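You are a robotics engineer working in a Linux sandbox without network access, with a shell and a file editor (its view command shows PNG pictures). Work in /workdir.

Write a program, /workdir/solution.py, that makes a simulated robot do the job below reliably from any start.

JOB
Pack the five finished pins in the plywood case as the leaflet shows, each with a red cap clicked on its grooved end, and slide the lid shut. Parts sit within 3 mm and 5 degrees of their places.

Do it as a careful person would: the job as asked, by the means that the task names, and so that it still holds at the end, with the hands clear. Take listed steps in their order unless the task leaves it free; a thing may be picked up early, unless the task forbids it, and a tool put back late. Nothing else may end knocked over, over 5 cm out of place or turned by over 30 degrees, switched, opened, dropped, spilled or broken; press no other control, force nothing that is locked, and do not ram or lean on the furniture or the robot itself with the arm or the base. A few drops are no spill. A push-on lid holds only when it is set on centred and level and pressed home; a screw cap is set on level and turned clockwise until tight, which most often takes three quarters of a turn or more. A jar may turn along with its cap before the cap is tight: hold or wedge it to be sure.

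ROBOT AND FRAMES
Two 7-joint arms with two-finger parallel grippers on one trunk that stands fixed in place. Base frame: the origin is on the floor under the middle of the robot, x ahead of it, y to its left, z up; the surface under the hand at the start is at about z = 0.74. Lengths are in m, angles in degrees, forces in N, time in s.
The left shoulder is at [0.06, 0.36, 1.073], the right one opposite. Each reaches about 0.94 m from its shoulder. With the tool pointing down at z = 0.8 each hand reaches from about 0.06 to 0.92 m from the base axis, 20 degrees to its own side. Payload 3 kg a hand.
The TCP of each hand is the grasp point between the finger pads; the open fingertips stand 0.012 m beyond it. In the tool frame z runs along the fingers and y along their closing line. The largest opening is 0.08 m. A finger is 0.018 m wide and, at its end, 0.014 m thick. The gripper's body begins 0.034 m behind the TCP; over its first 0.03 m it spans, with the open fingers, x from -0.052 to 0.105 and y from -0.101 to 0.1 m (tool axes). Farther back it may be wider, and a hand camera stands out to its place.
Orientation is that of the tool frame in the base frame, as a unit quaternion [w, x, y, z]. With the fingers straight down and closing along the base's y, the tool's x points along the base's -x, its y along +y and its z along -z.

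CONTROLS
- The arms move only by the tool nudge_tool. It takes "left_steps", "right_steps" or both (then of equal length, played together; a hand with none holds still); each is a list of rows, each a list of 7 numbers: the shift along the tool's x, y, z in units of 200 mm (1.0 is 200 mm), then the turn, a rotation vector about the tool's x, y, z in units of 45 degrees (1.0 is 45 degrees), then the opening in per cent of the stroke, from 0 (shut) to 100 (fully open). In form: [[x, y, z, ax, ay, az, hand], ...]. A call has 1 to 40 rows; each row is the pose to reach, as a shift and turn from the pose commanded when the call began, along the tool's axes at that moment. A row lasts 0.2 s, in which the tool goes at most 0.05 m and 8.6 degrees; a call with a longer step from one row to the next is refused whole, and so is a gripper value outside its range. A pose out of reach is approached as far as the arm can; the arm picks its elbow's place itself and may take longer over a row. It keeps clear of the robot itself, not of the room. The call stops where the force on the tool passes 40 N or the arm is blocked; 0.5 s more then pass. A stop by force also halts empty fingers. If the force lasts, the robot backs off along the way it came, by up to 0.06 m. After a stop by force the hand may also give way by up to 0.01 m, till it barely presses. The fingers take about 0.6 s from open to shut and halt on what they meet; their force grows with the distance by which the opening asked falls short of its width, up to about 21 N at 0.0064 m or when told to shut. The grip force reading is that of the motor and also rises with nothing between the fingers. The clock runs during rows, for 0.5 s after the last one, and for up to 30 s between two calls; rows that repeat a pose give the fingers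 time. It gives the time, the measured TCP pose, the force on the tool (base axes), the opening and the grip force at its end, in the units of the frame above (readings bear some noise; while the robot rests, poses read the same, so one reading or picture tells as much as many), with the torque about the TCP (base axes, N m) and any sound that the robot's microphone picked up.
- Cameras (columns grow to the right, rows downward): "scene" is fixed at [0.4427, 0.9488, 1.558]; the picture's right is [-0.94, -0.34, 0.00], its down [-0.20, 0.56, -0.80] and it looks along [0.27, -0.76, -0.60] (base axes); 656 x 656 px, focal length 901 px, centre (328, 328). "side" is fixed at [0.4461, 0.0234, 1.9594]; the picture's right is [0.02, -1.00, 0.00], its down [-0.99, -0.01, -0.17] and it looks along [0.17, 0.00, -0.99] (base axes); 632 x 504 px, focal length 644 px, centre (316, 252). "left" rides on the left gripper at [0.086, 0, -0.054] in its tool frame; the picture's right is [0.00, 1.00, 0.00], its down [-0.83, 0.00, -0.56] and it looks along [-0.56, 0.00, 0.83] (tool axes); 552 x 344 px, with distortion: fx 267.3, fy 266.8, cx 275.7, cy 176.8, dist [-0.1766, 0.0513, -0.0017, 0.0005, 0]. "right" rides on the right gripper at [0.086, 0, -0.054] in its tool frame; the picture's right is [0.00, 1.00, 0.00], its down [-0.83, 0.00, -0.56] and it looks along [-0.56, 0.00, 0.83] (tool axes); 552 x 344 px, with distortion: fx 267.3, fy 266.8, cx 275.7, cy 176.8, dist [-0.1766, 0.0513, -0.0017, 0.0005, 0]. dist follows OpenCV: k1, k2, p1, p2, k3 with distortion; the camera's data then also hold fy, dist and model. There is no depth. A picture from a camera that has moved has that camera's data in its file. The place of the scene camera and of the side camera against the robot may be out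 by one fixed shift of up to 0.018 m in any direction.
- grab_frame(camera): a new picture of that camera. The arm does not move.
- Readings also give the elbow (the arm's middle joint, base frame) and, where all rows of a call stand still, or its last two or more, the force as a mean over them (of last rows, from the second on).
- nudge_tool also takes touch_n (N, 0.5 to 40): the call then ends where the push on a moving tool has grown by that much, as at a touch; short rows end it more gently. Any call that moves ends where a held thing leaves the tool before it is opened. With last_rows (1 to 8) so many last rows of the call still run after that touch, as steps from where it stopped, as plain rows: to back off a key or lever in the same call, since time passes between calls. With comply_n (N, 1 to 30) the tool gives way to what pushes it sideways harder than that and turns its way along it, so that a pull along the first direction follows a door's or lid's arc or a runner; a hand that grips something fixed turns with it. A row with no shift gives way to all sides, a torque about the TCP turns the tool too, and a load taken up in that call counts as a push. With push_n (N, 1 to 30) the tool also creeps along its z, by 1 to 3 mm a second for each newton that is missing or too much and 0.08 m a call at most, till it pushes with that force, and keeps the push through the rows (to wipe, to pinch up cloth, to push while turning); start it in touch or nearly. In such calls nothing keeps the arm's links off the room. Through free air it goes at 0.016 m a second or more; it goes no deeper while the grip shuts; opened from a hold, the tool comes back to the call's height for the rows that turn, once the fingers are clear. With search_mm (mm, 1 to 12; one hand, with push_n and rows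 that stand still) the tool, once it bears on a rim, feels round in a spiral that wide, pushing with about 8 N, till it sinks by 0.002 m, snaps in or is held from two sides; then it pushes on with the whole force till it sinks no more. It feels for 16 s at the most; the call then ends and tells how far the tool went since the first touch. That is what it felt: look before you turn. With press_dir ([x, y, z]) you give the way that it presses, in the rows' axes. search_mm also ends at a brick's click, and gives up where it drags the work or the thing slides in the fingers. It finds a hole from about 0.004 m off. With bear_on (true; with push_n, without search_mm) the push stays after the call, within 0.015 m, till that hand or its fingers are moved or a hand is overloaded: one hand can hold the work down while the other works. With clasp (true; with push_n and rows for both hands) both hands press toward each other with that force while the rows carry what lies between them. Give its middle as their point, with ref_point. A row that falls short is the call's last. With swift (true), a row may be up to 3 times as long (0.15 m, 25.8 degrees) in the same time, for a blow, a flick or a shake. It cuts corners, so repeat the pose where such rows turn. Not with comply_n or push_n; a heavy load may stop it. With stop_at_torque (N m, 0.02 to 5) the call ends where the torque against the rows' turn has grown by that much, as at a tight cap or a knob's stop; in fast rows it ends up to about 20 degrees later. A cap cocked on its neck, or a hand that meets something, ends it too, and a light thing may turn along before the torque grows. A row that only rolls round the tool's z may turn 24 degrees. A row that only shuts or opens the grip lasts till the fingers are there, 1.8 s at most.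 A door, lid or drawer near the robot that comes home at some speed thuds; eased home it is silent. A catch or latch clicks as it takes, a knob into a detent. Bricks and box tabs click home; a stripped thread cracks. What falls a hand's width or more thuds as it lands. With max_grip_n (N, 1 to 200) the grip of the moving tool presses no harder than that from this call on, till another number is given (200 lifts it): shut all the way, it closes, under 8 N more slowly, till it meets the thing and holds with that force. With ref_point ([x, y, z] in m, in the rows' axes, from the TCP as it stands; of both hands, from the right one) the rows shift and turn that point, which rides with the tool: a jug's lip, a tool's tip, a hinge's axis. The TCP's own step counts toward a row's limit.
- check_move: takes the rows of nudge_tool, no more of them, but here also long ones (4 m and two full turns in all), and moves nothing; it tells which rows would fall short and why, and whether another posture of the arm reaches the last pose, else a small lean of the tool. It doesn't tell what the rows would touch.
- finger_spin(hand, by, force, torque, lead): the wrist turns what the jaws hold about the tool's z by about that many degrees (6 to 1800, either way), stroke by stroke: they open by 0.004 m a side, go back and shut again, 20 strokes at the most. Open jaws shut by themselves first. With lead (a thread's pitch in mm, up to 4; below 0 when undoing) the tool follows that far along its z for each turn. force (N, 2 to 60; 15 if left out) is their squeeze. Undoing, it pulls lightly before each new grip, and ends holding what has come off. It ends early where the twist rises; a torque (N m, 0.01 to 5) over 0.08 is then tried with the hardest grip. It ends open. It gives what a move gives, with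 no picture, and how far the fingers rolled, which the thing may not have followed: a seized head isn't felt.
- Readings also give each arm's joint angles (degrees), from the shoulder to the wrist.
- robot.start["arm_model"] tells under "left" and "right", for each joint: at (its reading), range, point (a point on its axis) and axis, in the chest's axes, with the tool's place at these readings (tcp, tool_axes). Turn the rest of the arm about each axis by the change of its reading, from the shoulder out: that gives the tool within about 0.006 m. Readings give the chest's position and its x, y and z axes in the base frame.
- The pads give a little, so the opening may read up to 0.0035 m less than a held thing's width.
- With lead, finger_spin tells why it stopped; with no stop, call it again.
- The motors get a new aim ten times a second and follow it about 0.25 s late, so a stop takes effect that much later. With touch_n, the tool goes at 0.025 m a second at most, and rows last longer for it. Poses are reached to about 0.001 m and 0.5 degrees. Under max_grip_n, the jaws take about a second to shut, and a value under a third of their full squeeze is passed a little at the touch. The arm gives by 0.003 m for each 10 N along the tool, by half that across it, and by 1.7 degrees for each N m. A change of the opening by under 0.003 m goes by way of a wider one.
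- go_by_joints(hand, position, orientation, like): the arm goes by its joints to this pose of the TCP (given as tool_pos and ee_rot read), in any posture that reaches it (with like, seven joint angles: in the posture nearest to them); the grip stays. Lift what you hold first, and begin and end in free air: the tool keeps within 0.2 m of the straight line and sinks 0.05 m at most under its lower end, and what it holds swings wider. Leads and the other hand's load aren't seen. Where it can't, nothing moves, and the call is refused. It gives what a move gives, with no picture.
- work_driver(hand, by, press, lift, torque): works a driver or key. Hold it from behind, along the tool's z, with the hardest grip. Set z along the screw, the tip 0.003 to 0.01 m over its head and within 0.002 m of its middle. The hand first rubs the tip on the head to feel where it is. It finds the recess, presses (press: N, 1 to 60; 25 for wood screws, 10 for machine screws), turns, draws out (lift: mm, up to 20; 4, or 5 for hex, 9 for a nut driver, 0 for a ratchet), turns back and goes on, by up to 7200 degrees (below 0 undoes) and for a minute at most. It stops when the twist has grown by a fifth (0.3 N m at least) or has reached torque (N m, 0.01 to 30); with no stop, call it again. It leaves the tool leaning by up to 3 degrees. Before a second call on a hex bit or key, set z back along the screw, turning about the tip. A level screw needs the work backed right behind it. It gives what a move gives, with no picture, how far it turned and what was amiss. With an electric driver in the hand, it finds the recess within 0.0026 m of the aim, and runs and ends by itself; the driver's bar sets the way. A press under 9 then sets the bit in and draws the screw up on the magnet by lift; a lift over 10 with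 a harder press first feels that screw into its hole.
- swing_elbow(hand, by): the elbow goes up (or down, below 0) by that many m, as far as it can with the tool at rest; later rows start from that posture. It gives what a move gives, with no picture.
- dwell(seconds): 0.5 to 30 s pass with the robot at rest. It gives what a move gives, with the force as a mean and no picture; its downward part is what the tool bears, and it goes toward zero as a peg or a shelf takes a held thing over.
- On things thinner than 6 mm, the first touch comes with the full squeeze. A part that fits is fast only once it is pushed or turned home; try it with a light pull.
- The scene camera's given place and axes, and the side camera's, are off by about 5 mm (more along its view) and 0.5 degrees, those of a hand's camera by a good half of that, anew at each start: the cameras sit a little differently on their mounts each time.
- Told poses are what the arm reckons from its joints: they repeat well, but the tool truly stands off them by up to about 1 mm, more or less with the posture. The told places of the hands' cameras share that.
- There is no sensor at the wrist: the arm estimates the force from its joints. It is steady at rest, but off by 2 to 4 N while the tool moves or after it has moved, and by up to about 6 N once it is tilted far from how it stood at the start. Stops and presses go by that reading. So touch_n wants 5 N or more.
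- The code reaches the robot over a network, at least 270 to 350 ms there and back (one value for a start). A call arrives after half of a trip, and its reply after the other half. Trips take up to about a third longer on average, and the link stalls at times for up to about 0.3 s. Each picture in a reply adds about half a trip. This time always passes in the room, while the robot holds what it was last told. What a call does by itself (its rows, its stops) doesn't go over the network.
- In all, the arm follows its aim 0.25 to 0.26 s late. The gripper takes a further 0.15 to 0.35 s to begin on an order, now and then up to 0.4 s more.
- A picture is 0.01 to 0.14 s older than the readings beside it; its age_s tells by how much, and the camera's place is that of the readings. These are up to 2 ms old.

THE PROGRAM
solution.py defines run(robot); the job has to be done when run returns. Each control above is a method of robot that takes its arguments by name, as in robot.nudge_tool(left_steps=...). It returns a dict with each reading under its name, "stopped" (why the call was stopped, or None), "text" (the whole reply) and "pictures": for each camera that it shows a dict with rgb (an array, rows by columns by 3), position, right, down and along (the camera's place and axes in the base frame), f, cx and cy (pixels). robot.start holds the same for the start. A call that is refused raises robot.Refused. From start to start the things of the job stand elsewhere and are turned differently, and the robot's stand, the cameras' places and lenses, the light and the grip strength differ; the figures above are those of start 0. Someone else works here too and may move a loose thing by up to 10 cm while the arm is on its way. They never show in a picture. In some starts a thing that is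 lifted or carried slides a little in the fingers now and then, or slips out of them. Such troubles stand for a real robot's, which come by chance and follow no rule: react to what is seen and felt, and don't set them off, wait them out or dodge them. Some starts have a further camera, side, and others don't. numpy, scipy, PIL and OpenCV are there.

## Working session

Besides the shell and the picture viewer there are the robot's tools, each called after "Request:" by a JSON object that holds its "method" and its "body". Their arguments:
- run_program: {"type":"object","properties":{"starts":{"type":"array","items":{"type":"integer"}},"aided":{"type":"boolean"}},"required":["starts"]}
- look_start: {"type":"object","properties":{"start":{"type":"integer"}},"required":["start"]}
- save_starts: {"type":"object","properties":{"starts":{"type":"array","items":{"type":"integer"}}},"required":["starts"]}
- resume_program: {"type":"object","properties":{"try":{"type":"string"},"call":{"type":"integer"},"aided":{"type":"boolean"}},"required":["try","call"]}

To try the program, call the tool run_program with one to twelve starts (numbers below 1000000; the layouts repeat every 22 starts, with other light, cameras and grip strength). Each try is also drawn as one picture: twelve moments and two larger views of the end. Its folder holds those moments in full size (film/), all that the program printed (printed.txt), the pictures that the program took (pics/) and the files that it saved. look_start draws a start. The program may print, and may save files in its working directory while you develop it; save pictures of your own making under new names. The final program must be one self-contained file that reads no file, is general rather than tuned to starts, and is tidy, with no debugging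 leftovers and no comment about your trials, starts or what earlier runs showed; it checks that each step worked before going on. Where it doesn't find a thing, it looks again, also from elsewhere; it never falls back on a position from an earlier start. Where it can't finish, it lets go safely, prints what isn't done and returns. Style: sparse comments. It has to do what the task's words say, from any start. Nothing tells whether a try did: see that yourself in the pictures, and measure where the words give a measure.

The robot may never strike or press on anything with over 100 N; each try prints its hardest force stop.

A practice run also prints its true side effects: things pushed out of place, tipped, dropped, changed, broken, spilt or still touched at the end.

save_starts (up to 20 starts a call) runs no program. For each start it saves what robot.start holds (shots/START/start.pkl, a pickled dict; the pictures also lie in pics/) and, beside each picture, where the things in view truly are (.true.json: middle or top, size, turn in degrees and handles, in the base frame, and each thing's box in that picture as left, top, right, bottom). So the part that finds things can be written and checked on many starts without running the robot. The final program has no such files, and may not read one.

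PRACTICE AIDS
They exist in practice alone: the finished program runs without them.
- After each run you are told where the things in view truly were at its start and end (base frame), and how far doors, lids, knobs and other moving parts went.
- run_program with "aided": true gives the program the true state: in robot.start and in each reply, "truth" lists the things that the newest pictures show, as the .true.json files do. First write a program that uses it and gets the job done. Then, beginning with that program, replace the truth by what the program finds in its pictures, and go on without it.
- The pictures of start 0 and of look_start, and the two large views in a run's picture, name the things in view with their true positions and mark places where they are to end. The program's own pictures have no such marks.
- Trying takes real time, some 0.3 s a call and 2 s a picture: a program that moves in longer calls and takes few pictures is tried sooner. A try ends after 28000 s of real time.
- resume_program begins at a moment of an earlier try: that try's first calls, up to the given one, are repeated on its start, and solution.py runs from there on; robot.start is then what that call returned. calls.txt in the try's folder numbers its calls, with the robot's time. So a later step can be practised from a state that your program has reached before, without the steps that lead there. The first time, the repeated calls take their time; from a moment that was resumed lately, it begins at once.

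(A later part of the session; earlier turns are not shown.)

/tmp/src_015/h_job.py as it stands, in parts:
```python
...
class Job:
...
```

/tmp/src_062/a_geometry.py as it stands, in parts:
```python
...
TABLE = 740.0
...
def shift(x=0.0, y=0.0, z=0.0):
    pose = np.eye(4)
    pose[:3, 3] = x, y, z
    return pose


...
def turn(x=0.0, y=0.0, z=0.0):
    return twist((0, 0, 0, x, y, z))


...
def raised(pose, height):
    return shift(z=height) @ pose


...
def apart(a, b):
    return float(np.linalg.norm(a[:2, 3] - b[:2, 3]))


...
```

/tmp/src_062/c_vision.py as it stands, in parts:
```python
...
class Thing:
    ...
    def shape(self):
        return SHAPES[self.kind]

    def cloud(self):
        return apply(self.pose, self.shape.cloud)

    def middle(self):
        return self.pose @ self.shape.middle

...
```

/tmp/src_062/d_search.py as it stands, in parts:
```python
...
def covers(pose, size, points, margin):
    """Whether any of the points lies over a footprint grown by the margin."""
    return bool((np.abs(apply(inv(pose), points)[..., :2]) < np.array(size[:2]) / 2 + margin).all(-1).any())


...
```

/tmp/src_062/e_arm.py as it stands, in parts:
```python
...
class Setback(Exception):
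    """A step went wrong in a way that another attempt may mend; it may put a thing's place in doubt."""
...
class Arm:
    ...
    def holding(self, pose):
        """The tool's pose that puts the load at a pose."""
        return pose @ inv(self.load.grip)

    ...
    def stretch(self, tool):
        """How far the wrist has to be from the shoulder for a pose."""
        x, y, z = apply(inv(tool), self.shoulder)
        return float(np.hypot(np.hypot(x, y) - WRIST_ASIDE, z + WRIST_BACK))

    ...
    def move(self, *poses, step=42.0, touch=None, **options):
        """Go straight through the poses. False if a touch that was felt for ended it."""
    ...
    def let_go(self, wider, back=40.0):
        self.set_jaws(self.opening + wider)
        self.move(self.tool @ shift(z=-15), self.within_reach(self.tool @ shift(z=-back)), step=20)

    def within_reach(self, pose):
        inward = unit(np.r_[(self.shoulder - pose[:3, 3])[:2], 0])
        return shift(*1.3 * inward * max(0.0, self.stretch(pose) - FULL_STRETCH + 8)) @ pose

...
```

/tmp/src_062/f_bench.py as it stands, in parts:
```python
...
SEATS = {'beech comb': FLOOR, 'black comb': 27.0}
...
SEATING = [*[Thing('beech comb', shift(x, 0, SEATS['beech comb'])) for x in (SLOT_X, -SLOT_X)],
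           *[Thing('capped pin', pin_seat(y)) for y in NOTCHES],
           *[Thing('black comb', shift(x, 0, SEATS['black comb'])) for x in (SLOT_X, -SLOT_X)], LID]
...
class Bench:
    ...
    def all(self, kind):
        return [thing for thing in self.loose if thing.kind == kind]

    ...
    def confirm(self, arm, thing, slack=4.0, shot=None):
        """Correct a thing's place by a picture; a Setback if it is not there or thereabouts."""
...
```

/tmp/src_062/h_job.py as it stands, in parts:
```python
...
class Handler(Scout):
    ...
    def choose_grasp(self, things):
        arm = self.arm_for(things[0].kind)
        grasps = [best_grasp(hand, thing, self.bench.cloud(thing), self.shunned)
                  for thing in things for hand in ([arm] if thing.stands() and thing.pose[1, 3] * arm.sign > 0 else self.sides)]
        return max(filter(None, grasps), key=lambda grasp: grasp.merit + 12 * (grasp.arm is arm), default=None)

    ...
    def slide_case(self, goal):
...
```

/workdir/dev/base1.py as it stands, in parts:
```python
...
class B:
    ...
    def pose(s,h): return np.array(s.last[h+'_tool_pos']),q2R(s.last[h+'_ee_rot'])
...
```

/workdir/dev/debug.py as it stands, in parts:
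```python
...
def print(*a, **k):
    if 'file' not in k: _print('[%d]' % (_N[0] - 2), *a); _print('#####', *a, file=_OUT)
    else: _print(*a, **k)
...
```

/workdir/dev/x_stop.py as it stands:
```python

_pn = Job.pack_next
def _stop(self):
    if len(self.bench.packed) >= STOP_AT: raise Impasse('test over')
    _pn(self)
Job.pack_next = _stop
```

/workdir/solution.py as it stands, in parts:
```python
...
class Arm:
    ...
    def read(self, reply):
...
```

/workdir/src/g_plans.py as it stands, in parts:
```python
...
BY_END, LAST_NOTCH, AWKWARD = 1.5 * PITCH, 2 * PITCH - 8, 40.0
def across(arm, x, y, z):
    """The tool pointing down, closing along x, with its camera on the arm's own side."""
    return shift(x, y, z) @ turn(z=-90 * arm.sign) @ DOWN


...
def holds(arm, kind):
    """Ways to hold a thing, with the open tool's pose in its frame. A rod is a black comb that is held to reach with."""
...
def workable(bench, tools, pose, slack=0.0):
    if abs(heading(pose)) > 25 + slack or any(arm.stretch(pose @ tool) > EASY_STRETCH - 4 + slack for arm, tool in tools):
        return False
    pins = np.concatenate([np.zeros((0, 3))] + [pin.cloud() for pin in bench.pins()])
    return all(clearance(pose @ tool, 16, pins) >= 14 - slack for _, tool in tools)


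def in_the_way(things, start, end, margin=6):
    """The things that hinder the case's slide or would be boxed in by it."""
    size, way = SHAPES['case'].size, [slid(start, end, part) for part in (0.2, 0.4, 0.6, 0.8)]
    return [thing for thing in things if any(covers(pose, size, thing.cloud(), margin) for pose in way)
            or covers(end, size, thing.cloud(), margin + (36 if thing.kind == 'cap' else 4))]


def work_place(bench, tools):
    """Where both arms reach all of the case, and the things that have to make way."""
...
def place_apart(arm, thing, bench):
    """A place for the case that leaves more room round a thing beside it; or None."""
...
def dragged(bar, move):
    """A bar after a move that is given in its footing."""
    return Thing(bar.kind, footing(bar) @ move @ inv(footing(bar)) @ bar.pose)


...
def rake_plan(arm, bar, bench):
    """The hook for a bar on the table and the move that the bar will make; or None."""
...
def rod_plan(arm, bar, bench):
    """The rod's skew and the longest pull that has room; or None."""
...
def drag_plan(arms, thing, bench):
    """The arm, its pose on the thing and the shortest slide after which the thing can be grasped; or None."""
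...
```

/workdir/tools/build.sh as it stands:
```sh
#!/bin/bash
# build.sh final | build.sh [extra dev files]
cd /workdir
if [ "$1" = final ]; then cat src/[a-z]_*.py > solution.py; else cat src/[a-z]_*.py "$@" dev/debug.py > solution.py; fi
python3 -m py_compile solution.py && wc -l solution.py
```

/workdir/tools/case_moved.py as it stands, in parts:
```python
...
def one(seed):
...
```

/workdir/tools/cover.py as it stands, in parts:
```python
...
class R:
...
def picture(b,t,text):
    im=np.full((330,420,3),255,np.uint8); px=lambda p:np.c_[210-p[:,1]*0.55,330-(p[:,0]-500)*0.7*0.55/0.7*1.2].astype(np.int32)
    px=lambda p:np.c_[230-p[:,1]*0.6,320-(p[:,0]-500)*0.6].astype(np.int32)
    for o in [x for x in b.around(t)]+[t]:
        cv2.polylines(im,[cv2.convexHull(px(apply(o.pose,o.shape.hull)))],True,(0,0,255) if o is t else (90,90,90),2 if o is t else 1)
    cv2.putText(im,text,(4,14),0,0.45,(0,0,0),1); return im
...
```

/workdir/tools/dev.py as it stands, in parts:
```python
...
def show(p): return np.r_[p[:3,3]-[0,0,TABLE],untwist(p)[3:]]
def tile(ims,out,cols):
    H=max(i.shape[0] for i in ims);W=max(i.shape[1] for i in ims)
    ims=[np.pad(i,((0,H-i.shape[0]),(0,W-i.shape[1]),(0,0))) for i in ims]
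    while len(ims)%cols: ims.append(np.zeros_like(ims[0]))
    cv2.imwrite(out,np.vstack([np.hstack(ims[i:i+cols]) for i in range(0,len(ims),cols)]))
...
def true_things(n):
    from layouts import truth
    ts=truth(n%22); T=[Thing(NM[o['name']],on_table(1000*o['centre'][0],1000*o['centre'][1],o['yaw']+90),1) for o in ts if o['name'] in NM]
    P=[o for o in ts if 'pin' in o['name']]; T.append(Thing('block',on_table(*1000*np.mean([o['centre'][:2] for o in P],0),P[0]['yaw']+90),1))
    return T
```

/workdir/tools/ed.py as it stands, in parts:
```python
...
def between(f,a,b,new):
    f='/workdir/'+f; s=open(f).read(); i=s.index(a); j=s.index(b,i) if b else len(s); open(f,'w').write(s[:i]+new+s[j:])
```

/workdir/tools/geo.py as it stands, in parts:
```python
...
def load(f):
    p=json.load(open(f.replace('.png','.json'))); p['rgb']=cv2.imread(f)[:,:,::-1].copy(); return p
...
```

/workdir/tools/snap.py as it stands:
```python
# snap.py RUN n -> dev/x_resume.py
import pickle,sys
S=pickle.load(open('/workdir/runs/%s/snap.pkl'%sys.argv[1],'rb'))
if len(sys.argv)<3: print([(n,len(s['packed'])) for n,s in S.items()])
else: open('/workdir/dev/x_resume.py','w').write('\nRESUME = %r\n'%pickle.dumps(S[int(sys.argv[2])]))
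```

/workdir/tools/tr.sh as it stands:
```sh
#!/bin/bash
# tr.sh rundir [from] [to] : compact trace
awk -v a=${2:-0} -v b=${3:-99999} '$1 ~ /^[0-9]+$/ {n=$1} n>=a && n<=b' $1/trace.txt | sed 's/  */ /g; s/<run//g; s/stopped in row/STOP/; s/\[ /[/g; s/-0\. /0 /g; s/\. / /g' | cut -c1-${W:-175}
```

```bash
cd /workdir; time timeout 250 ./py tools/case_moved.py 550 | tail -n +6
```

```text
old hold reaches 0.8418181818181818 Counter({'r0': 391, 'there': 69, 'r3': 36, 'r6': 21, 'r9': 18, 'r12': 8, 'NOROOM': 4, 'r3BLOCK': 1, 'NOGRASP': 1, 'r0BLOCK': 1})
83 [786.  36.   1.] NOROOM
149 [848.   6.   1.] r3BLOCK
193 [778.  19.   1.] NOROOM
207 [893.  28.  -1.] NOGRASP
303 [849.  42.   1.] NOROOM
415 [675. -82.   8.] r0BLOCK
522 [813.  69. -22.] NOROOM
real	1m45.639s
user	3m28.302s
sys	0m0.201s
```

```bash
cd /workdir; ./py - <<'EOF'
from ed import *
between('src/h_job.py','    def slide_case(self, goal):','    def bring_case','''    def slide_case(self, goal):
        case = self.bench.one('case')
        grasp, before = self.choose_grasp([case]), case.pose
        if not grasp:
            raise Setback('the case cannot be grasped where it is', case)
        arm = grasp.arm
        self.grasp(arm, case)
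        if apart(before, case.pose) < 10 or not in_the_way([t for t in self.bench.loose if t is not case], case.pose, goal):
            self.home = case.pose if self.home is None else self.home
            arm.move(raised(arm.holding(goal), 0.5), step=12)
            case.pose = goal
        arm.let_go(20)
        arm.move(arm.within_reach(case.pose @ across(arm, -30, 0, 130)))
        self.bench.confirm(arm, case, 12)

''')
EOF
cat > tools/_t.py <<'EOF'
from case_moved import *
import case_moved
for seed in (83,193,303,522,149,415,207):
    rng=np.random.default_rng(seed); n=seed%22; job=Job(R()); b=job.bench; b.loose=true_things(n); c=b.one('case')
    b.leaflet=pickle.load(open('/tmp/leaf_%d.pkl'%n,'rb')); obst=b.cloud(c)
    for _ in range(300):
        p=shift(*rng.uniform(50,100)*turn(z=rng.uniform(0,360))[:3,0])@c.pose
        if not covers(p,c.shape.size,obst,4): break
    c.pose=p; blk=b.one('block')
    try:
        goal,bl=work_place(b,job.tools); print(seed,show(p)[[0,1,5]],show(goal)[[0,1,5]],[(t.kind,show(t.pose)[[0,1]],job.choose_grasp([t]) is not None,place_apart(job.right,t,b) is not None) for t in bl],[round(a.stretch(p@h.tool)) for a in job.sides for h in holds(a,'case')][4::5])
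    except Setback:
        g=place_apart(job.right,blk,b); print(seed,'noroom',show(p)[[0,1,5]],'block',show(blk.pose)[[0,1,5]],g is not None and show(g)[[0,1,5]],end=' ')
        if g is not None:
            c.pose=g
            try: print(workable(b,job.tools,g,8),show(work_place(b,job.tools)[0])[[0,1,5]],work_place(b,job.tools)[1])
            except Setback: print('still none')
        else: print()
EOF
timeout 100 ./py tools/_t.py | cut -c1-260; rm tools/_t.py
```

```text
83 noroom [785.68  35.73   1.  ] block [728.6 211.4 -10. ] False 
193 noroom [778.01  19.04   1.  ] block [728.6 211.4 -10. ] False 
303 noroom [848.58  42.49   1.  ] block [728.6 211.4 -10. ] False 
522 noroom [812.75  69.37 -22.  ] block [708. 262.  -7.] [772.75 -30.63 -22.  ] False [700.   0. -24.] []
149 [848.13   6.12   1.  ] [660. -70.  18.] [('beech comb', array([ 673., -127.]), True, False), ('black comb', array([870., 156.]), False, False)] [652, 659]
415 [674.89 -82.23   8.  ] [650. -80.   6.] [('cap', array([604.,  21.]), False, True)] [523, 487]
207 [892.78  27.51  -1.  ] [660.   0.   6.] [('cap', array([704.,  45.]), True, False)] [693, 704]
```

```bash
cd /workdir; ./py tools/snap.py 062_start314; W=130 tools/tr.sh runs/062_start314 17 28 | cut -c1-130; sed -n 17,25p runs/062_start314/calls.txt; grep -n "RESUME" -B2 -A16 dev/debug.py | cut -c1-170 | head -60
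```

```text
[(20, 0), (27, 0)]
 17 36.8 r travel<go<view [790.6 -149.7 229.9] yaw 145.0 [0 -0.1] w 80.0 F [-0.7 0.1 1.5] q 0 48 26 65 -20 71 -120 
 18 LOOK r view<calibrate<account drift [-0.1 0.5 0.1]
 fit find<calibrate<account case [794.2 -44.6 0 0 0 1 ] d [-1.8 1.4 0 0 0 1 ] 0.92 
 fit calibrate<calibrate<account case [795.4 -45.4 -2 -0.1 0 1 ] d [1.2 -0.8 -2 -0.1 0 0 ] 0.92 
 fit calibrate<calibrate<account case [796.9 -48.2 -2.3 -0.2 0 0.9] d [2.7 -3.6 -2.3 -0.2 0 0 ] 0.94 
 fit calibrate<calibrate<account case [800.2 -47.6 -2.7 -0.1 -0.1 0.9] d [6 -3.1 -2.7 -0.1 -0.1 0 ] 0.95 
 19 41.5 r travel<go<view [800 -329.6 259.3] yaw 90.2 [0.5 0 ] w 80.0 F [1.9 -0.8 1.7] q -9 40 16 71 -11 70 -83 
 20 LOOK r view<survey<account drift [0.1 0.8 0 ]
 fit find<collect<survey lid [644.5 -348.3 0 0 0 14.9] d [-0.7 -1.4 0 0 0 -1.1] 0.95 
 fit find<collect<survey beech comb [904.3 -252.1 0 0 0 -16.1] d [-1.7 -0.9 0 0 0 -1.1] 0.83 
 fit find<collect<survey beech comb [794.7 -292.2 0 0 0 1.9] d [0.2 -1.8 0 0 0 -1.1] 0.79 
 SNAP 20 beech comb 0
 21 46.2 r travel<go<grasp [715.9 -46.9 97.9] yaw 90.8 [0 -0.2] w 32.5 F [0.7 -0.9 1.5] q 12 49 17 82 -17 52 -57 
 22 LOOK r confirm<grasp<slide_case drift [0.3 0.3 -0.1]
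 fit confirm<grasp<slide_case case [795.3 -61.6 0 0 0 1.3] d [-3.1 -15.9 0 0 0 0.2] 0.22 
##### Setback: the case is not where it was.
 23 48.4 r set_jaws<let_go<draw_back [715.9 -47 98.1] yaw 90.8 [0 -0.2] w 32.5 F [0.6 -1.6 1 ] q 12 49 17 82 -17 52 -57 
 24 50.1 r let_go<draw_back [716.1 -46.5 128.3] yaw 90.8 [0 -0.2] w 32.5 F [1.1 -2.3 -1.2] q 12 46 18 82 -16 54 -57 
 25 51.9 r rise<draw_back [716.5 -46.4 225.3] yaw 90.8 [-0.1 0.1] w 32.5 F [-0.1 -1.6 1.1] q 11 40 20 78 -14 64 -58 
 26 55.0 r travel<go<view [800.8 -330.8 259.2] yaw 90.2 [0.1 0.2] w 80.0 F [0 -0.9 1.8] q -8 41 15 71 -10 70 -83 
 27 LOOK r view<survey<doubt drift [-0.1 0.5 0.4]
 fit find<collect<survey case [878.9 -3.6 0 0 0 1.2] d [0.9 -6.2 0 0 0 1.2] 0.92 
 SNAP 27 beech comb 0
##### Setback: the case cannot be grasped where it is.
 SNAP 27 beech comb 0
##### Setback: the case cannot be grasped where it is.
 SNAP 27 beech comb 0
##### Setback: the case cannot be grasped where it is.
 SNAP 27 beech comb 0
##### Setback: the case cannot be grasped where it is.
 SNAP 27 beech comb 0
##### Setback: the case cannot be grasped where it is.
 SNAP 27 beech comb 0
##### Setback: the case cannot be grasped where it is.
 SNAP 27 beech comb 0
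##### Setback: the case cannot be grasped where it is.
 SNAP 27 beech comb 0
##### Setback: the case cannot be grasped where it is.
##### Not done, as there were too many setbacks Still to go in: 2 x beech comb, 5 x capped pin, 2 x black comb, 1 x lid.
17 41.5 s nudge_tool
18 41.9 s grab_frame
19 46.2 s nudge_tool
20 46.5 s grab_frame
21 48.4 s nudge_tool
22 50.1 s nudge_tool
23 51.9 s nudge_tool
24 55.0 s nudge_tool
25 55.4 s grab_frame
71-def _i(self, robot):
72-    _init(self, robot); _JOB[0] = self
73:    s = globals().get('RESUME')
74-    if s:
75-        s = _pk.loads(s); b = self.bench; _N[0] += s['n']; b.leaflet = s.get('leaflet', b.leaflet)
76-        b.loose, b.packed, b.drawn, b.capped, self.home, self.leads = [Thing(*t) for t in s['loose']], [SEATING[k] for k in s['packed']], s['drawn'], s['capped'], s['h
77-        for a, (mount, table, jaws, load) in zip((self.left, self.right), s['arms']):
78-            a.mount, a.table, a.jaws, a.load = mount, table, jaws, load and Load(*load[:3], *(load[3:] if len(load) > 4 else ()))
79-def _n(self):
80-    _SNAP[_N[0] - 2] = dict(_state(self), n=_N[0] - 2); note('      SNAP', _N[0] - 2, self.bench.todo()[0].kind, len(self.bench.packed))
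81-    _next(self)
82-Job.__init__, Job.pack_next = _i, _n
83-_tackle, _hunt = Handler.tackle, Scout.hunt
84-def _snap(self, why):
85-    _SNAP[_N[0] - 2] = dict(_state(self), n=_N[0] - 2); note('      SNAP', _N[0] - 2, why)
86-def _t(self, things):
87-    if not things[0].stands(): _snap(self, 'tackle ' + things[0].kind)
88-    return _tackle(self, things)
89-def _h(self, kind):
```

```bash
cd /workdir; ./py tools/snap.py 062_start314 27; echo "STOP_AT = 1" >> dev/x_resume.py; tools/build.sh dev/x_resume.py dev/x_stop.py; W=140 tools/tr.sh runs/062_start312 146 160 | grep -v LOOK | cut -c1-140
```

```text
2175 solution.py
 fit confirm<check_packed<pack_pin case [679.6 -57.7 0 0 0 6.7] d [0.1 -0.3 0 0 0 0 ] 0.91 
 fit offset<sits<review capped pin [596.7 -2.3 26.7 -123.8 -7.1 -124 ] d [0.3 -0.6 -0.3 -0.1 0.1 0 ] 0.83 
 fit offset<sits<review capped pin [611.5 -129.7 26.7 -123.9 -7.1 -123.9] d [0.2 -0.3 -0.5 -0.2 0 0 ] 0.90 
 SNAP 146 capped pin 4
147 318.4 l travel<go<grasp [631 222.3 66.6] yaw -14.9 [0 0.1] w 37.9 F [1.9 0.1 -0.5] q 14 31 -1 118 0 31 -2 
 fit confirm<grasp<take cap [633.7 222.1 0 0 0 0 ] d [1.5 0 0 0 0 0 ] 1.00 
149 320.3 l grasp<take<tackle [633.2 222 45.1] yaw -14.9 [0 0.1] w 37.9 F [2.2 1.3 0.9] q 14 34 0 117 0 29 -2 
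150 322.3 l grasp<take<tackle [634.8 221.6 16.8] yaw -14.9 [0 0.1] w 37.9 F [0.1 1.7 0.8] q 14 38 0 116 0 26 -2 
151 323.7 l set_jaws<close_on<grasp [634.5 221.8 16.8] yaw -14.9 [-0.3 0 ] w 0.0 F [0.5 0.4 -0.2] q 14 38 0 116 1 26 -2 
##### Setback: the fingers did not close on the cap.
152 325.1 l set_jaws<let_go<draw_back [634.5 221.8 16.8] yaw -14.9 [-0.3 0 ] w 10.0 F [0.7 0.7 0 ] q 14 38 0 116 1 26 -2 
153 326.8 l let_go<draw_back [634.2 221.8 47.4] yaw -14.9 [-0.3 0 ] w 10.0 F [0.2 0.9 -2.9] q 14 34 0 117 1 29 -2 
154 328.9 l rise<draw_back [633.5 221.8 224.3] yaw -14.9 [-0.3 0 ] w 10.0 F [0.8 -1 -1.4] q 13 14 0 116 0 49 -2 
 SNAP 154 hunt cap
155 331.0 l travel<go<look_round [577.1 221.7 260.1] yaw 0.1 [-0.1 -0.2] w 80.0 F [1.4 -0.7 -1.1] q 15 3 0 126 0 51 15 
157 335.2 l travel<go<look_round [618.1 277.6 259.8] yaw -75.0 [0.2 -0.1] w 80.0 F [1.2 0.9 -1 ] q 8 7 0 120 0 52 -67 
159 339.3 l travel<go<look_round [683.8 250.6 259.9] yaw -149.9 [0 0.4] w 80.0 F [0.5 1.8 -1.8] q 2 19 8 104 -3 58 -138 
 fit confirm<look_round<hunt block [738.9 223.2 0 0 0 -19.9] d [0.1 -0.2 0 0 0 0 ] 0.95 
 fit confirm<look_round<hunt black comb [838.7 191.5 0 0 0 -2.3] d [0.4 -0.6 0 0 0 0.3] 0.90 
 fit confirm<look_round<hunt cap [612.6 93.7 0 0 0 0 ] d [0.6 -0.1 0 0 0 0 ] 0.98 
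 fit confirm<look_round<hunt cap [604.5 280.7 0 0 0 0 ] d [0 -0.1 0 0 0 0 ] 0.95 
 fit find<confirm<look_round cap [572.7 271.8 0 0 0 0 ] d [0.2 -1 0 0 0 0 ] 0.97 
 fit find<confirm<look_round cap [604.5 280.7 0 0 0 0 ] d [-2 -0.1 0 0 0 0 ] 0.95 
 STRAY cap [633.7 222.1 770 ] found 1s
 fit hunt<account cap [604.8 280.5 0 0 0 0 ] d [0 0 0 0 0 0.] 0.96 
```

Request:
{"method": "resume_program", "body": {"try": "062_start314", "call": 25}}

```text
start 314: the program ran to its end; ended at 117 s after 28 calls; force stops 0; side effects: none; picture: runs/063_start314/film.png
truly, at the start (base frame, m): plywood case middle [0.798, -0.045, 0.769], turned -89.0 degrees; beech comb middle [0.904, -0.251, 0.75], turned -106.0 degrees; black comb middle [0.849, 0.226, 0.748], turned -93.0 degrees; beech comb middle [0.795, -0.291, 0.75], turned -88.0 degrees; black comb middle [0.919, 0.233, 0.748], turned -67.0 degrees; finished steel pin middle [0.757, 0.337, 0.823], turned -84.0 degrees; finished steel pin middle [0.761, 0.292, 0.823], turned -84.0 degrees; finished steel pin middle [0.766, 0.247, 0.823], turned -84.0 degrees; finished steel pin middle [0.771, 0.202, 0.823], turned -84.0 degrees; finished steel pin middle [0.776, 0.158, 0.823], turned -84.0 degrees; sliding plywood lid middle [0.646, -0.347, 0.752], turned -75.0 degrees; red end cap middle [0.557, 0.307, 0.749], turned -97.0 degrees; red end cap middle [0.685, 0.166, 0.749], turned -61.0 degrees; red end cap middle [0.585, 0.128, 0.749], turned -121.0 degrees; red end cap middle [0.588, 0.208, 0.749], turned -61.0 degrees; red end cap middle [0.592, 0.17, 0.749], turned -59.0 degrees
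truly, at the end (base frame, m): plywood case middle [0.701, -0.023, 0.769], turned -85.0 degrees; beech comb middle [0.904, -0.251, 0.75], turned -106.0 degrees; black comb middle [0.849, 0.226, 0.748], turned -93.0 degrees; beech comb middle [0.739, -0.019, 0.756], turned -85.0 degrees; black comb middle [0.919, 0.233, 0.748], turned -67.0 degrees; finished steel pin middle [0.757, 0.337, 0.823], turned -84.0 degrees; finished steel pin middle [0.761, 0.292, 0.823], turned -84.0 degrees; finished steel pin middle [0.766, 0.247, 0.823], turned -84.0 degrees; finished steel pin middle [0.771, 0.202, 0.823], turned -84.0 degrees; finished steel pin middle [0.776, 0.158, 0.823], turned -84.0 degrees; sliding plywood lid middle [0.646, -0.347, 0.752], turned -75.0 degrees; red end cap middle [0.557, 0.307, 0.749], turned -97.0 degrees; red end cap middle [0.685, 0.166, 0.749], turned -61.0 degrees; red end cap middle [0.585, 0.128, 0.749], turned -121.0 degrees; red end cap middle [0.588, 0.208, 0.749], turned -61.0 degrees; red end cap middle [0.592, 0.17, 0.749], turned -59.0 degrees
[53] Not done, as test over. Still to go in: 1 x beech comb, 5 x capped pin, 2 x black comb, 1 x lid.
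```

```bash
cd /workdir; W=150 tools/tr.sh runs/063_start314 27 42 | grep -v LOOK | cut -c1-140; cat src/d_search.py | sed -n 58,102p; grep -n "def calibrate" -A28 src/c_vision.py | cut -d- -f2- | cut -c1-150
```

```text
 30 59.1 r travel<go<grasp [798 -78.4 99.1] yaw 91.1 [11.8 -0.1] w 32.2 F [-1.5 -1.5 1.9] q 7 62 20 61 -7 56 -71 
 fit confirm<grasp<slide_case case [879.2 -2.1 0 0 0 1.2] d [0.3 1.5 0 0 0 0 ] 0.93 
 32 62.0 r grasp<slide_case<bring_case [796.8 -71.8 77.1] yaw 91.1 [11.8 0.3] w 32.2 F [0.5 -1.9 1.2] q 8 64 20 59 -8 55 -71 
 33 64.1 r grasp<slide_case<bring_case [796.9 -65.9 50.2] yaw 91.5 [12.3 0.2] w 32.2 F [-0.8 -2.1 1.3] q 9 68 20 56 -8 54 -72 
 34 65.7 r set_jaws<close_on<grasp [797 -67 49.5] yaw 91.5 [12.3 0.3] w 9.0 F [0.8 -1.1 0.5] q 9 68 20 56 -8 54 -71 
 35 70.0 r slide_case<bring_case<pack_comb [623.3 -90.9 50 ] yaw 95.7 [11.7 1.2] w 9.0 F [2.3 -2.5 -0.5] q 0 40 24 112 -8 28 -71 
 36 71.5 r set_jaws<let_go<slide_case [623.4 -90.8 50.1] yaw 95.8 [11.7 1.2] w 29.0 F [1.5 -2 0.2] q 0 40 24 112 -8 28 -71 
 37 73.3 r let_go<slide_case<bring_case [624.5 -99.1 89.7] yaw 95.7 [11.7 1.2] w 29.0 F [0.2 -0.4 -0.6] q -3 35 26 114 -6 31 -72 
 38 75.2 r slide_case<bring_case<pack_comb [669.5 -22.6 130.1] yaw 96.1 [0.2 0 ] w 29.0 F [-0.5 -3.1 1.6] q 14 41 18 91 -16 50 -58 
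 fit confirm<slide_case<bring_case case [699.8 -20.3 0 0 0 5.6] d [-0.2 -0.3 0 0 0 -0.4] 1.00 
 40 80.0 r travel<go<grasp [797.2 -307.6 72.3] yaw 92.3 [-0.1 0.1] w 31.9 F [0 -0.2 1.1] q -6 54 13 76 -14 52 -81 
 fit confirm<grasp<take beech comb [794.9 -291 0 0 0 2 ] d [0.2 1.1 0 0 0 0 ] 0.82 
 42 82.6 r grasp<take<tackle [795.1 -307 49.9] yaw 91.8 [-0.2 0 ] w 31.9 F [0 -0.5 1.8] q -5 56 13 76 -14 50 -81 
def covers(pose, size, points, margin):
    """Whether any of the points lies over a footprint grown by the margin."""
    return bool((np.abs(apply(inv(pose), points)[..., :2]) < np.array(size[:2]) / 2 + margin).all(-1).any())


Search = namedtuple('Search', 'tint size yaws least')
SEARCHES = {
    'case': Search('wood', (176, 190, 50), range(-56, 57, 4), 0.6),
    'lid': Search('wood', (167, 179, 4), range(-60, 61, 4), 0.58),
    'block': Search('wood', (70, 230, 32), range(-60, 61, 4), 0.6),
    'beech comb': Search('wood', (12, 169, 15), range(-90, 90, 3), 0.55),
    'black comb': Search('black', (12, 169, 17), range(-90, 90, 3), 0.58),
    'cap': Search('red', (15, 15, 18), (0,), 0.75),
    'capped pin': Search('red', None, None, 0.55),
}
ON_TABLE = (6, 6, 0, 0, 0, 4)


def find(shot, table, kind, middle, radius, others=()):
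    """The things of a kind that stand on the table within the radius, best first."""
    search, found = SEARCHES[kind], []
    spans = (3, 3, 0, 0, 0, 0) if kind == 'cap' else (4, 5, 0, 0, 0, 2)
    give = ON_TABLE if kind != 'cap' else (6, 6, 0, 0, 0, 0)
    for guess in rectangles(shot, tinted(shot, table, search.tint), search.size, middle, radius, search.yaws)[:9]:
        place = guess[:3, 3]
        if not (500 < place[0] < 1030) or any(covers(t.pose, t.shape.size, place, 3) for t in [*others, *found]):
            continue
        if shot.sees(apply(guess, SHAPES[kind].cloud), others).mean() < 0.6:
            continue
        thing = fit([shot], kind, guess, give, spans, others=others)
        if thing.score > search.least:
            found.append(thing)
    return sorted(found, key=lambda thing: -thing.score)


def leaflet_front(shot, table, others):
    """Points on the leaflet, on the camera's side. It leans back from where its white margin meets the table."""
    points = grid(np.arange(820, 1010, 4), np.sign(shot.pose[1, 3]) * np.arange(0, 501, 10), [TABLE])[:, :, 0]
    r, g, b = np.moveaxis(sample(shot.log, shot.project(points)) - table, -1, 0)
    white = (b > np.maximum(g, 0.35)) & (r > g + 0.15) & shot.sees(points.reshape(-1, 3), others).reshape(b.shape)
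    white = cv2.morphologyEx(white.astype(np.uint8), cv2.MORPH_OPEN, np.ones((1, 3)))
    foot = points[white.argmax(0), np.arange(b.shape[1])][white.any(0)]
    return np.concatenate([foot + (0.45 * height, 0, height) for height in range(0, 121, 12)])


217:def calibrate(shots, pose, others=()):
    """The camera's error on its mount, from several pictures of the case at rest."""
    shape, count, mount, level = SHAPES['case'], len(shots), np.eye(4), pose
    poses = [fit([s], 'case', pose, (20, 20, 10, 0.5, 0.5, 10), (12, 12, 9, 0, 0, 0), others=others).pose for s in shots]
    give = np.r_[50, 50, 0.3, 0, 0, 20, 3, 3, 6, 0.4, 0.4, 0.4, np.tile([0.25, 0.25, 0.25, 0.03, 0.03, 0.03], count)]
    for reach in (4, 3, 3, 2, 2):
        blocks = []
        for k, shot in enumerate(shots):
            rates, offset, trust = edge_equations(shot, shape, poses[k], reach, ORIGIN, others)
            offset = offset + rates[:, :6] @ untwist(inv(pose) @ poses[k])
            blocks.append((np.c_[rates, np.kron(np.eye(count)[k], rates[:, :6])], offset, trust))
        rates, offset, trust = (np.concatenate(part) for part in zip(*blocks))
        start = np.r_[np.zeros(12), np.concatenate([untwist(inv(pose) @ p) for p in poses])]
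        strayed = np.r_[untwist(inv(level) @ pose), untwist(mount), np.zeros(6 * count)]
        step = start + robust_step(rates, offset - rates @ start, trust, give, strayed + start, reach / 2)
        pose, mount = pose @ twist(step[:6]), mount @ twist(step[6:12])
        poses = [pose @ twist(own) for own in step[12:].reshape(count, 6)]
        for shot in shots:
            shot.pose = shot.told @ mount
    scatter = max(apart(pose, p) for p in poses)
    return mount, Thing('case', pose, min(support([s], shape, pose, others) for s in shots)), scatter
```

```bash
cd /workdir; rm -rf /tmp/src_063; cp -r src /tmp/src_063; cat > tools/moved2.py <<'EOF'
# any loose part shifted by 50..100 mm just before it is fetched: is there a way through all of its kind?
from cover import *
import functools
@functools.lru_cache(None)
def goal_of(n):
    job=Job(R()); b=job.bench; b.loose=true_things(n); return work_place(b,job.tools)[0]
def one(a):
    kind,seed=a; rng=np.random.default_rng(seed); n=seed%22; job=Job(R()); b=job.bench; b.loose=true_things(n); c=b.one('case'); c.pose=goal_of(n)
    b.leaflet=pickle.load(open('/tmp/leaf_%d.pkl'%n,'rb'))
    b.loose=[t for t in b.loose if t is c or t.kind=='block' or not covers(c.pose,c.shape.size,t.cloud(),25 if t.kind=='cap' else 0)]
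    k={'beech comb':rng.integers(0,2),'cap':rng.integers(2,7),'black comb':rng.integers(7,9),'lid':9}[kind]
    b.packed=SEATING[:k]; b.drawn=int(np.clip(k-2,0,5))
    for name,left in (('beech comb',max(0,2-k)),('black comb',min(2,9-k)),('cap',5-b.drawn)):
        for t in sorted(b.all(name),key=lambda t:-t.pose[0,3])[left:]: b.loose.remove(t)
    if not b.all(kind): return kind,seed,'skip',b,None
    t=min(b.all(kind),key=lambda t:t.pose[0,3]); obst=b.cloud(t); obst=obst[obst[:,2]<TABLE+60]
    for _ in range(300):
        p=shift(*rng.uniform(50,100)*turn(z=rng.uniform(0,360))[:3,0])@t.pose
        if not covers(p,t.shape.size,obst,4) and p[0,3]>535: break
    t.pose=p; start=Thing(kind,p); log=[]
    for _ in range(14):
        things=b.all(kind)
        if t not in things: return kind,seed,'+'.join(dict.fromkeys(log)) or 'direct',b,start
        g=job.choose_grasp(things); nearest=min(things,key=lambda x:x.middle()[0,3])
        pl=(not g or g.hold.cost>AWKWARD) and rake_plan(job.left if nearest.middle()[1,3]>0 else job.right,nearest,b)
        if pl: nearest.pose=dragged(nearest,pl[3]).pose; log.append('rake'); continue
        if g:
            b.loose.remove(g.thing); log+=['awk']*(not g.hold.load.handy); b.drawn+=kind=='cap'; b.packed=SEATING[:len(b.packed)+1]; continue
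        goal=place_apart(job.right,nearest,b)
        if goal is not None: c.pose=goal; log.append('room'); continue
        pl=drag_plan(list(job.sides),nearest,b)
        if pl: nearest.pose=shift(*pl[2])@nearest.pose; log.append('drag'); continue
        if kind=='black comb' and b.packed[-1].kind==kind and rod_plan(job.left,nearest,b): return kind,seed,'fish',b,start
        return kind,seed,'FAIL',b,start
    return kind,seed,'LOOP',b,start
if __name__=='__main__':
    from multiprocessing import Pool
    N=int(sys.argv[1]); kinds=('lid','cap','beech comb','black comb')
    with Pool(2) as P: Rs=P.map(one,[(k,s) for k in kinds for s in range(N*(1+(k in SEATS)))],1)
    for k in kinds: print(k,dict(Counter(r[2] for r in Rs if r[0]==k)))
    bad=[picture(r[3],r[4],'%s %d %s %s'%(r[0][:6],r[1],r[2],show(r[4].pose)[[0,1,5]].round())) for r in Rs if r[2].isupper()]
    if bad: tile(bad[:20],'/workdir/view/a.png',4)
EOF
time timeout 200 ./py tools/moved2.py 44
```

```text
lid {'direct': 44}
cap {'direct': 44}
beech comb {'FAIL': 12, 'direct': 48, 'rake': 17, 'rake+awk': 4, 'awk': 6, 'room+drag+rake': 1}
black comb {'rake': 35, 'fish': 9, 'direct': 27, 'awk': 5, 'rake+awk': 4, 'FAIL': 2, 'drag': 3, 'room+drag': 1, 'room+drag+rake': 1, 'room+awk': 1}
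real	1m23.151s
user	2m34.562s
sys	0m8.347s
```

```bash
cd /workdir; diff -r src /tmp/src_063 && echo same; cat tools/build.sh; cat tools/moved2.py
```

```text
same
#!/bin/bash
# build.sh final | build.sh [extra dev files]
cd /workdir
if [ "$1" = final ]; then cat src/[a-z]_*.py > solution.py; else cat src/[a-z]_*.py "$@" dev/debug.py > solution.py; fi
python3 -m py_compile solution.py && wc -l solution.py
# any loose part shifted by 50..100 mm just before it is fetched: is there a way through all of its kind?
from cover import *
import functools
@functools.lru_cache(None)
def goal_of(n):
    job=Job(R()); b=job.bench; b.loose=true_things(n); return work_place(b,job.tools)[0]
def one(a):
    kind,seed=a; rng=np.random.default_rng(seed); n=seed%22; job=Job(R()); b=job.bench; b.loose=true_things(n); c=b.one('case'); c.pose=goal_of(n)
    b.leaflet=pickle.load(open('/tmp/leaf_%d.pkl'%n,'rb'))
    b.loose=[t for t in b.loose if t is c or t.kind=='block' or not covers(c.pose,c.shape.size,t.cloud(),25 if t.kind=='cap' else 0)]
    k={'beech comb':rng.integers(0,2),'cap':rng.integers(2,7),'black comb':rng.integers(7,9),'lid':9}[kind]
    b.packed=SEATING[:k]; b.drawn=int(np.clip(k-2,0,5))
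    for name,left in (('beech comb',max(0,2-k)),('black comb',min(2,9-k)),('cap',5-b.drawn)):
        for t in sorted(b.all(name),key=lambda t:-t.pose[0,3])[left:]: b.loose.remove(t)
    if not b.all(kind): return kind,seed,'skip',b,None
    t=min(b.all(kind),key=lambda t:t.pose[0,3]); obst=b.cloud(t); obst=obst[obst[:,2]<TABLE+60]
    for _ in range(300):
        p=shift(*rng.uniform(50,100)*turn(z=rng.uniform(0,360))[:3,0])@t.pose
        if not covers(p,t.shape.size,obst,4) and p[0,3]>535: break
    t.pose=p; start=Thing(kind,p); log=[]
    for _ in range(14):
        things=b.all(kind)
        if t not in things: return kind,seed,'+'.join(dict.fromkeys(log)) or 'direct',b,start
        g=job.choose_grasp(things); nearest=min(things,key=lambda x:x.middle()[0,3])
        pl=(not g or g.hold.cost>AWKWARD) and rake_plan(job.left if nearest.middle()[1,3]>0 else job.right,nearest,b)
        if pl: nearest.pose=dragged(nearest,pl[3]).pose; log.append('rake'); continue
        if g:
            b.loose.remove(g.thing); log+=['awk']*(not g.hold.load.handy); b.drawn+=kind=='cap'; b.packed=SEATING[:len(b.packed)+1]; continue
        goal=place_apart(job.right,nearest,b)
        if goal is not None: c.pose=goal; log.append('room'); continue
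        pl=drag_plan(list(job.sides),nearest,b)
        if pl: nearest.pose=shift(*pl[2])@nearest.pose; log.append('drag'); continue
        if kind=='black comb' and b.packed[-1].kind==kind and rod_plan(job.left,nearest,b): return kind,seed,'fish',b,start
        return kind,seed,'FAIL',b,start
    return kind,seed,'LOOP',b,start
if __name__=='__main__':
    from multiprocessing import Pool
    N=int(sys.argv[1]); kinds=('lid','cap','beech comb','black comb')
    with Pool(2) as P: Rs=P.map(one,[(k,s) for k in kinds for s in range(N*(1+(k in SEATS)))],1)
    for k in kinds: print(k,dict(Counter(r[2] for r in Rs if r[0]==k)))
    bad=[picture(r[3],r[4],'%s %d %s %s'%(r[0][:6],r[1],r[2],show(r[4].pose)[[0,1,5]].round())) for r in Rs if r[2].isupper()]
    if bad: tile(bad[:20],'/workdir/view/a.png',4)
```

View /workdir/view/a.png

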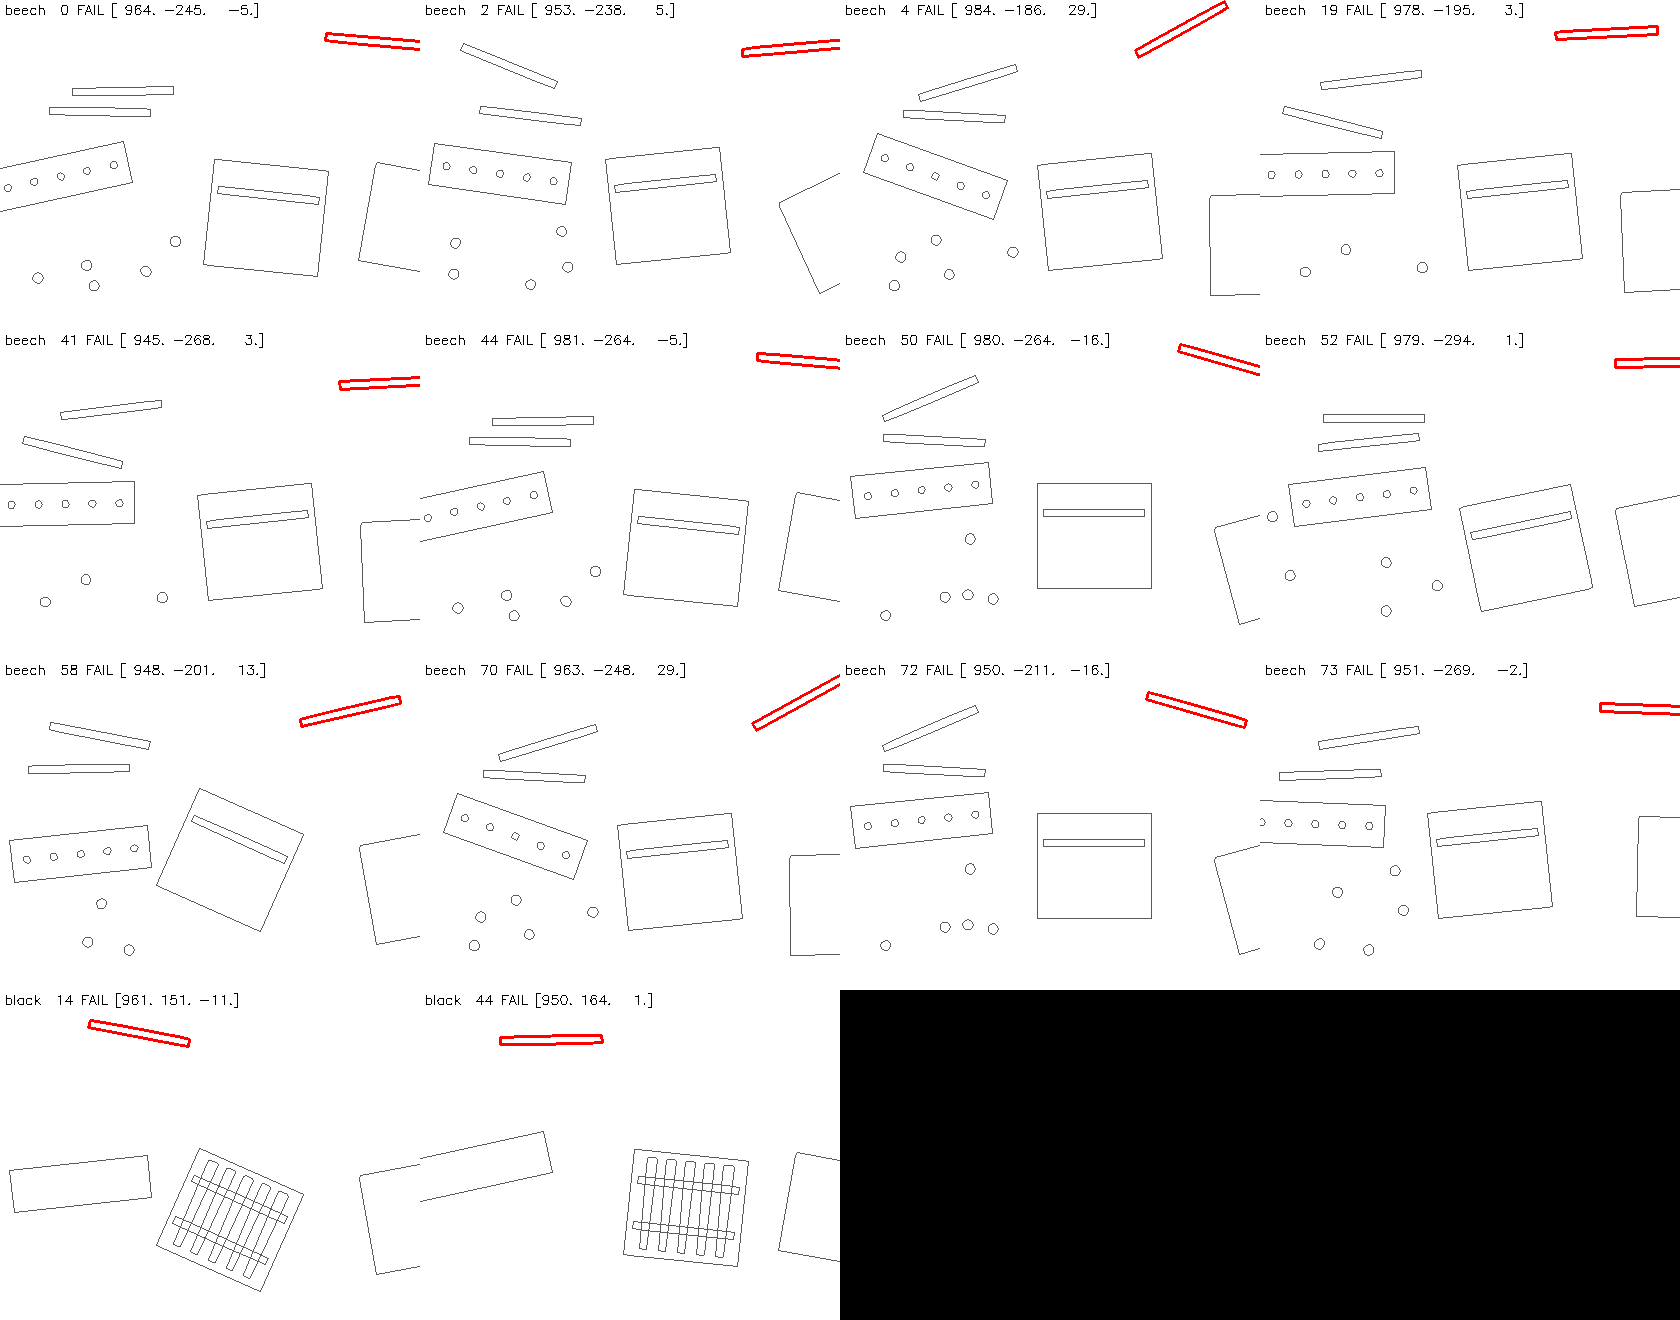

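```bash
cd /workdir; tools/build.sh final; awk 'length>140' solution.py | wc -l; grep -n -i -E "debug|trial|truth|open\(|pickle|TODO|start [0-9]|earlier run" solution.py | head -20; python3 -m pyflakes solution.py 2>&1 | head; cat > /tmp/unused.py <<'EOF'
import ast,re,sys
s=open('/workdir/solution.py').read(); t=ast.parse(s)
names=set()
for n in ast.walk(t):
    if isinstance(n,(ast.FunctionDef,ast.ClassDef)): names.add(n.name)
for n in t.body:
    if isinstance(n,ast.Assign):
        for x in ast.walk(n):
            if isinstance(x,ast.Name) and isinstance(x.ctx,ast.Store): names.add(x.id)
    if isinstance(n,(ast.Import,ast.ImportFrom)):
        for a in n.names: names.add((a.asname or a.name).split('.')[0])
for n in sorted(names):
    if len(re.findall(r'\b'+re.escape(n)+r'\b',s))<2: print('unused',n)
EOF
python3 /tmp/unused.py; grep -c '#' solution.py; grep -n '#' solution.py | head -60
```

```text
2067 solution.py
0
1053:    def todo(self):
1117:        for part in self.todo()[:1]:
2027:        part = self.bench.todo()[0]
2033:        while self.bench.todo() or self.home is not None:
2042:                if self.bench.todo():
2065:        left = ', '.join(f'{count} x {kind}' for kind, count in Counter(part.kind for part in job.bench.todo()).items())
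python3.13: No module named pyflakes
27
22:# ---------------------------------------------------------------- geometry
134:# ---------------------------------------------------------------- the parts
273:# ---------------------------------------------------------------- vision
457:# Shifts by which a part's edges can be taken for one another.
471:# Where to begin looking for a held part: slid along the pads, sunk, and swung about the closing line.
512:# ---------------------------------------------------------------- finding things that stand on the table
614:# ---------------------------------------------------------------- finding things that have fallen
616:# Frames on each part's long edges, the rolls about them to try, points that have its tint, and its core.
790:# ---------------------------------------------------------------- the arms
852:        # The readings and the camera's told places differ by a small shift that is fixed in the base frame.
899:        # The wrist bends back only a little, so near the shoulder a steep slant has to point outward.
1018:# ---------------------------------------------------------------- what is where
1027:# The parts in the leaflet's order, with their poses in the case's frame.
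1032:# How a packed part is fitted, and how far it may seem off its seat: along and about its own axes.
1107:            # Under the lid only its rim tells where the case is.
1137:# ---------------------------------------------------------------- plans
1452:    # A comb that leans sideways on something will fall flat once it is clear of it.
1468:# ---------------------------------------------------------------- moving about and looking
1470:# Hand poses for looking: x, y toward the arm's own side, height, yaw toward that side.
1610:# ---------------------------------------------------------------- taking and putting down
1859:# ---------------------------------------------------------------- the leaflet's steps
1877:        # One end goes in first and keeps nudging its wall, so that the other clears rim and ledge.
1878:        # The nudge turns the case a little, which takes the other end of the slot aside.
1889:        # A beech comb is turned level on the way; a black one levels itself, turning between the pads.
1909:        # A comb that bears on the tops of the ribs slips in between them once it is free.
1966:        # A pin that has fallen out of the fingers' reach waits until the block is empty, unless it is in the case.
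1993:        # Pushed with the fingers loose, the lid cannot bind in its grooves. Once it is shut, the case gives way.
```

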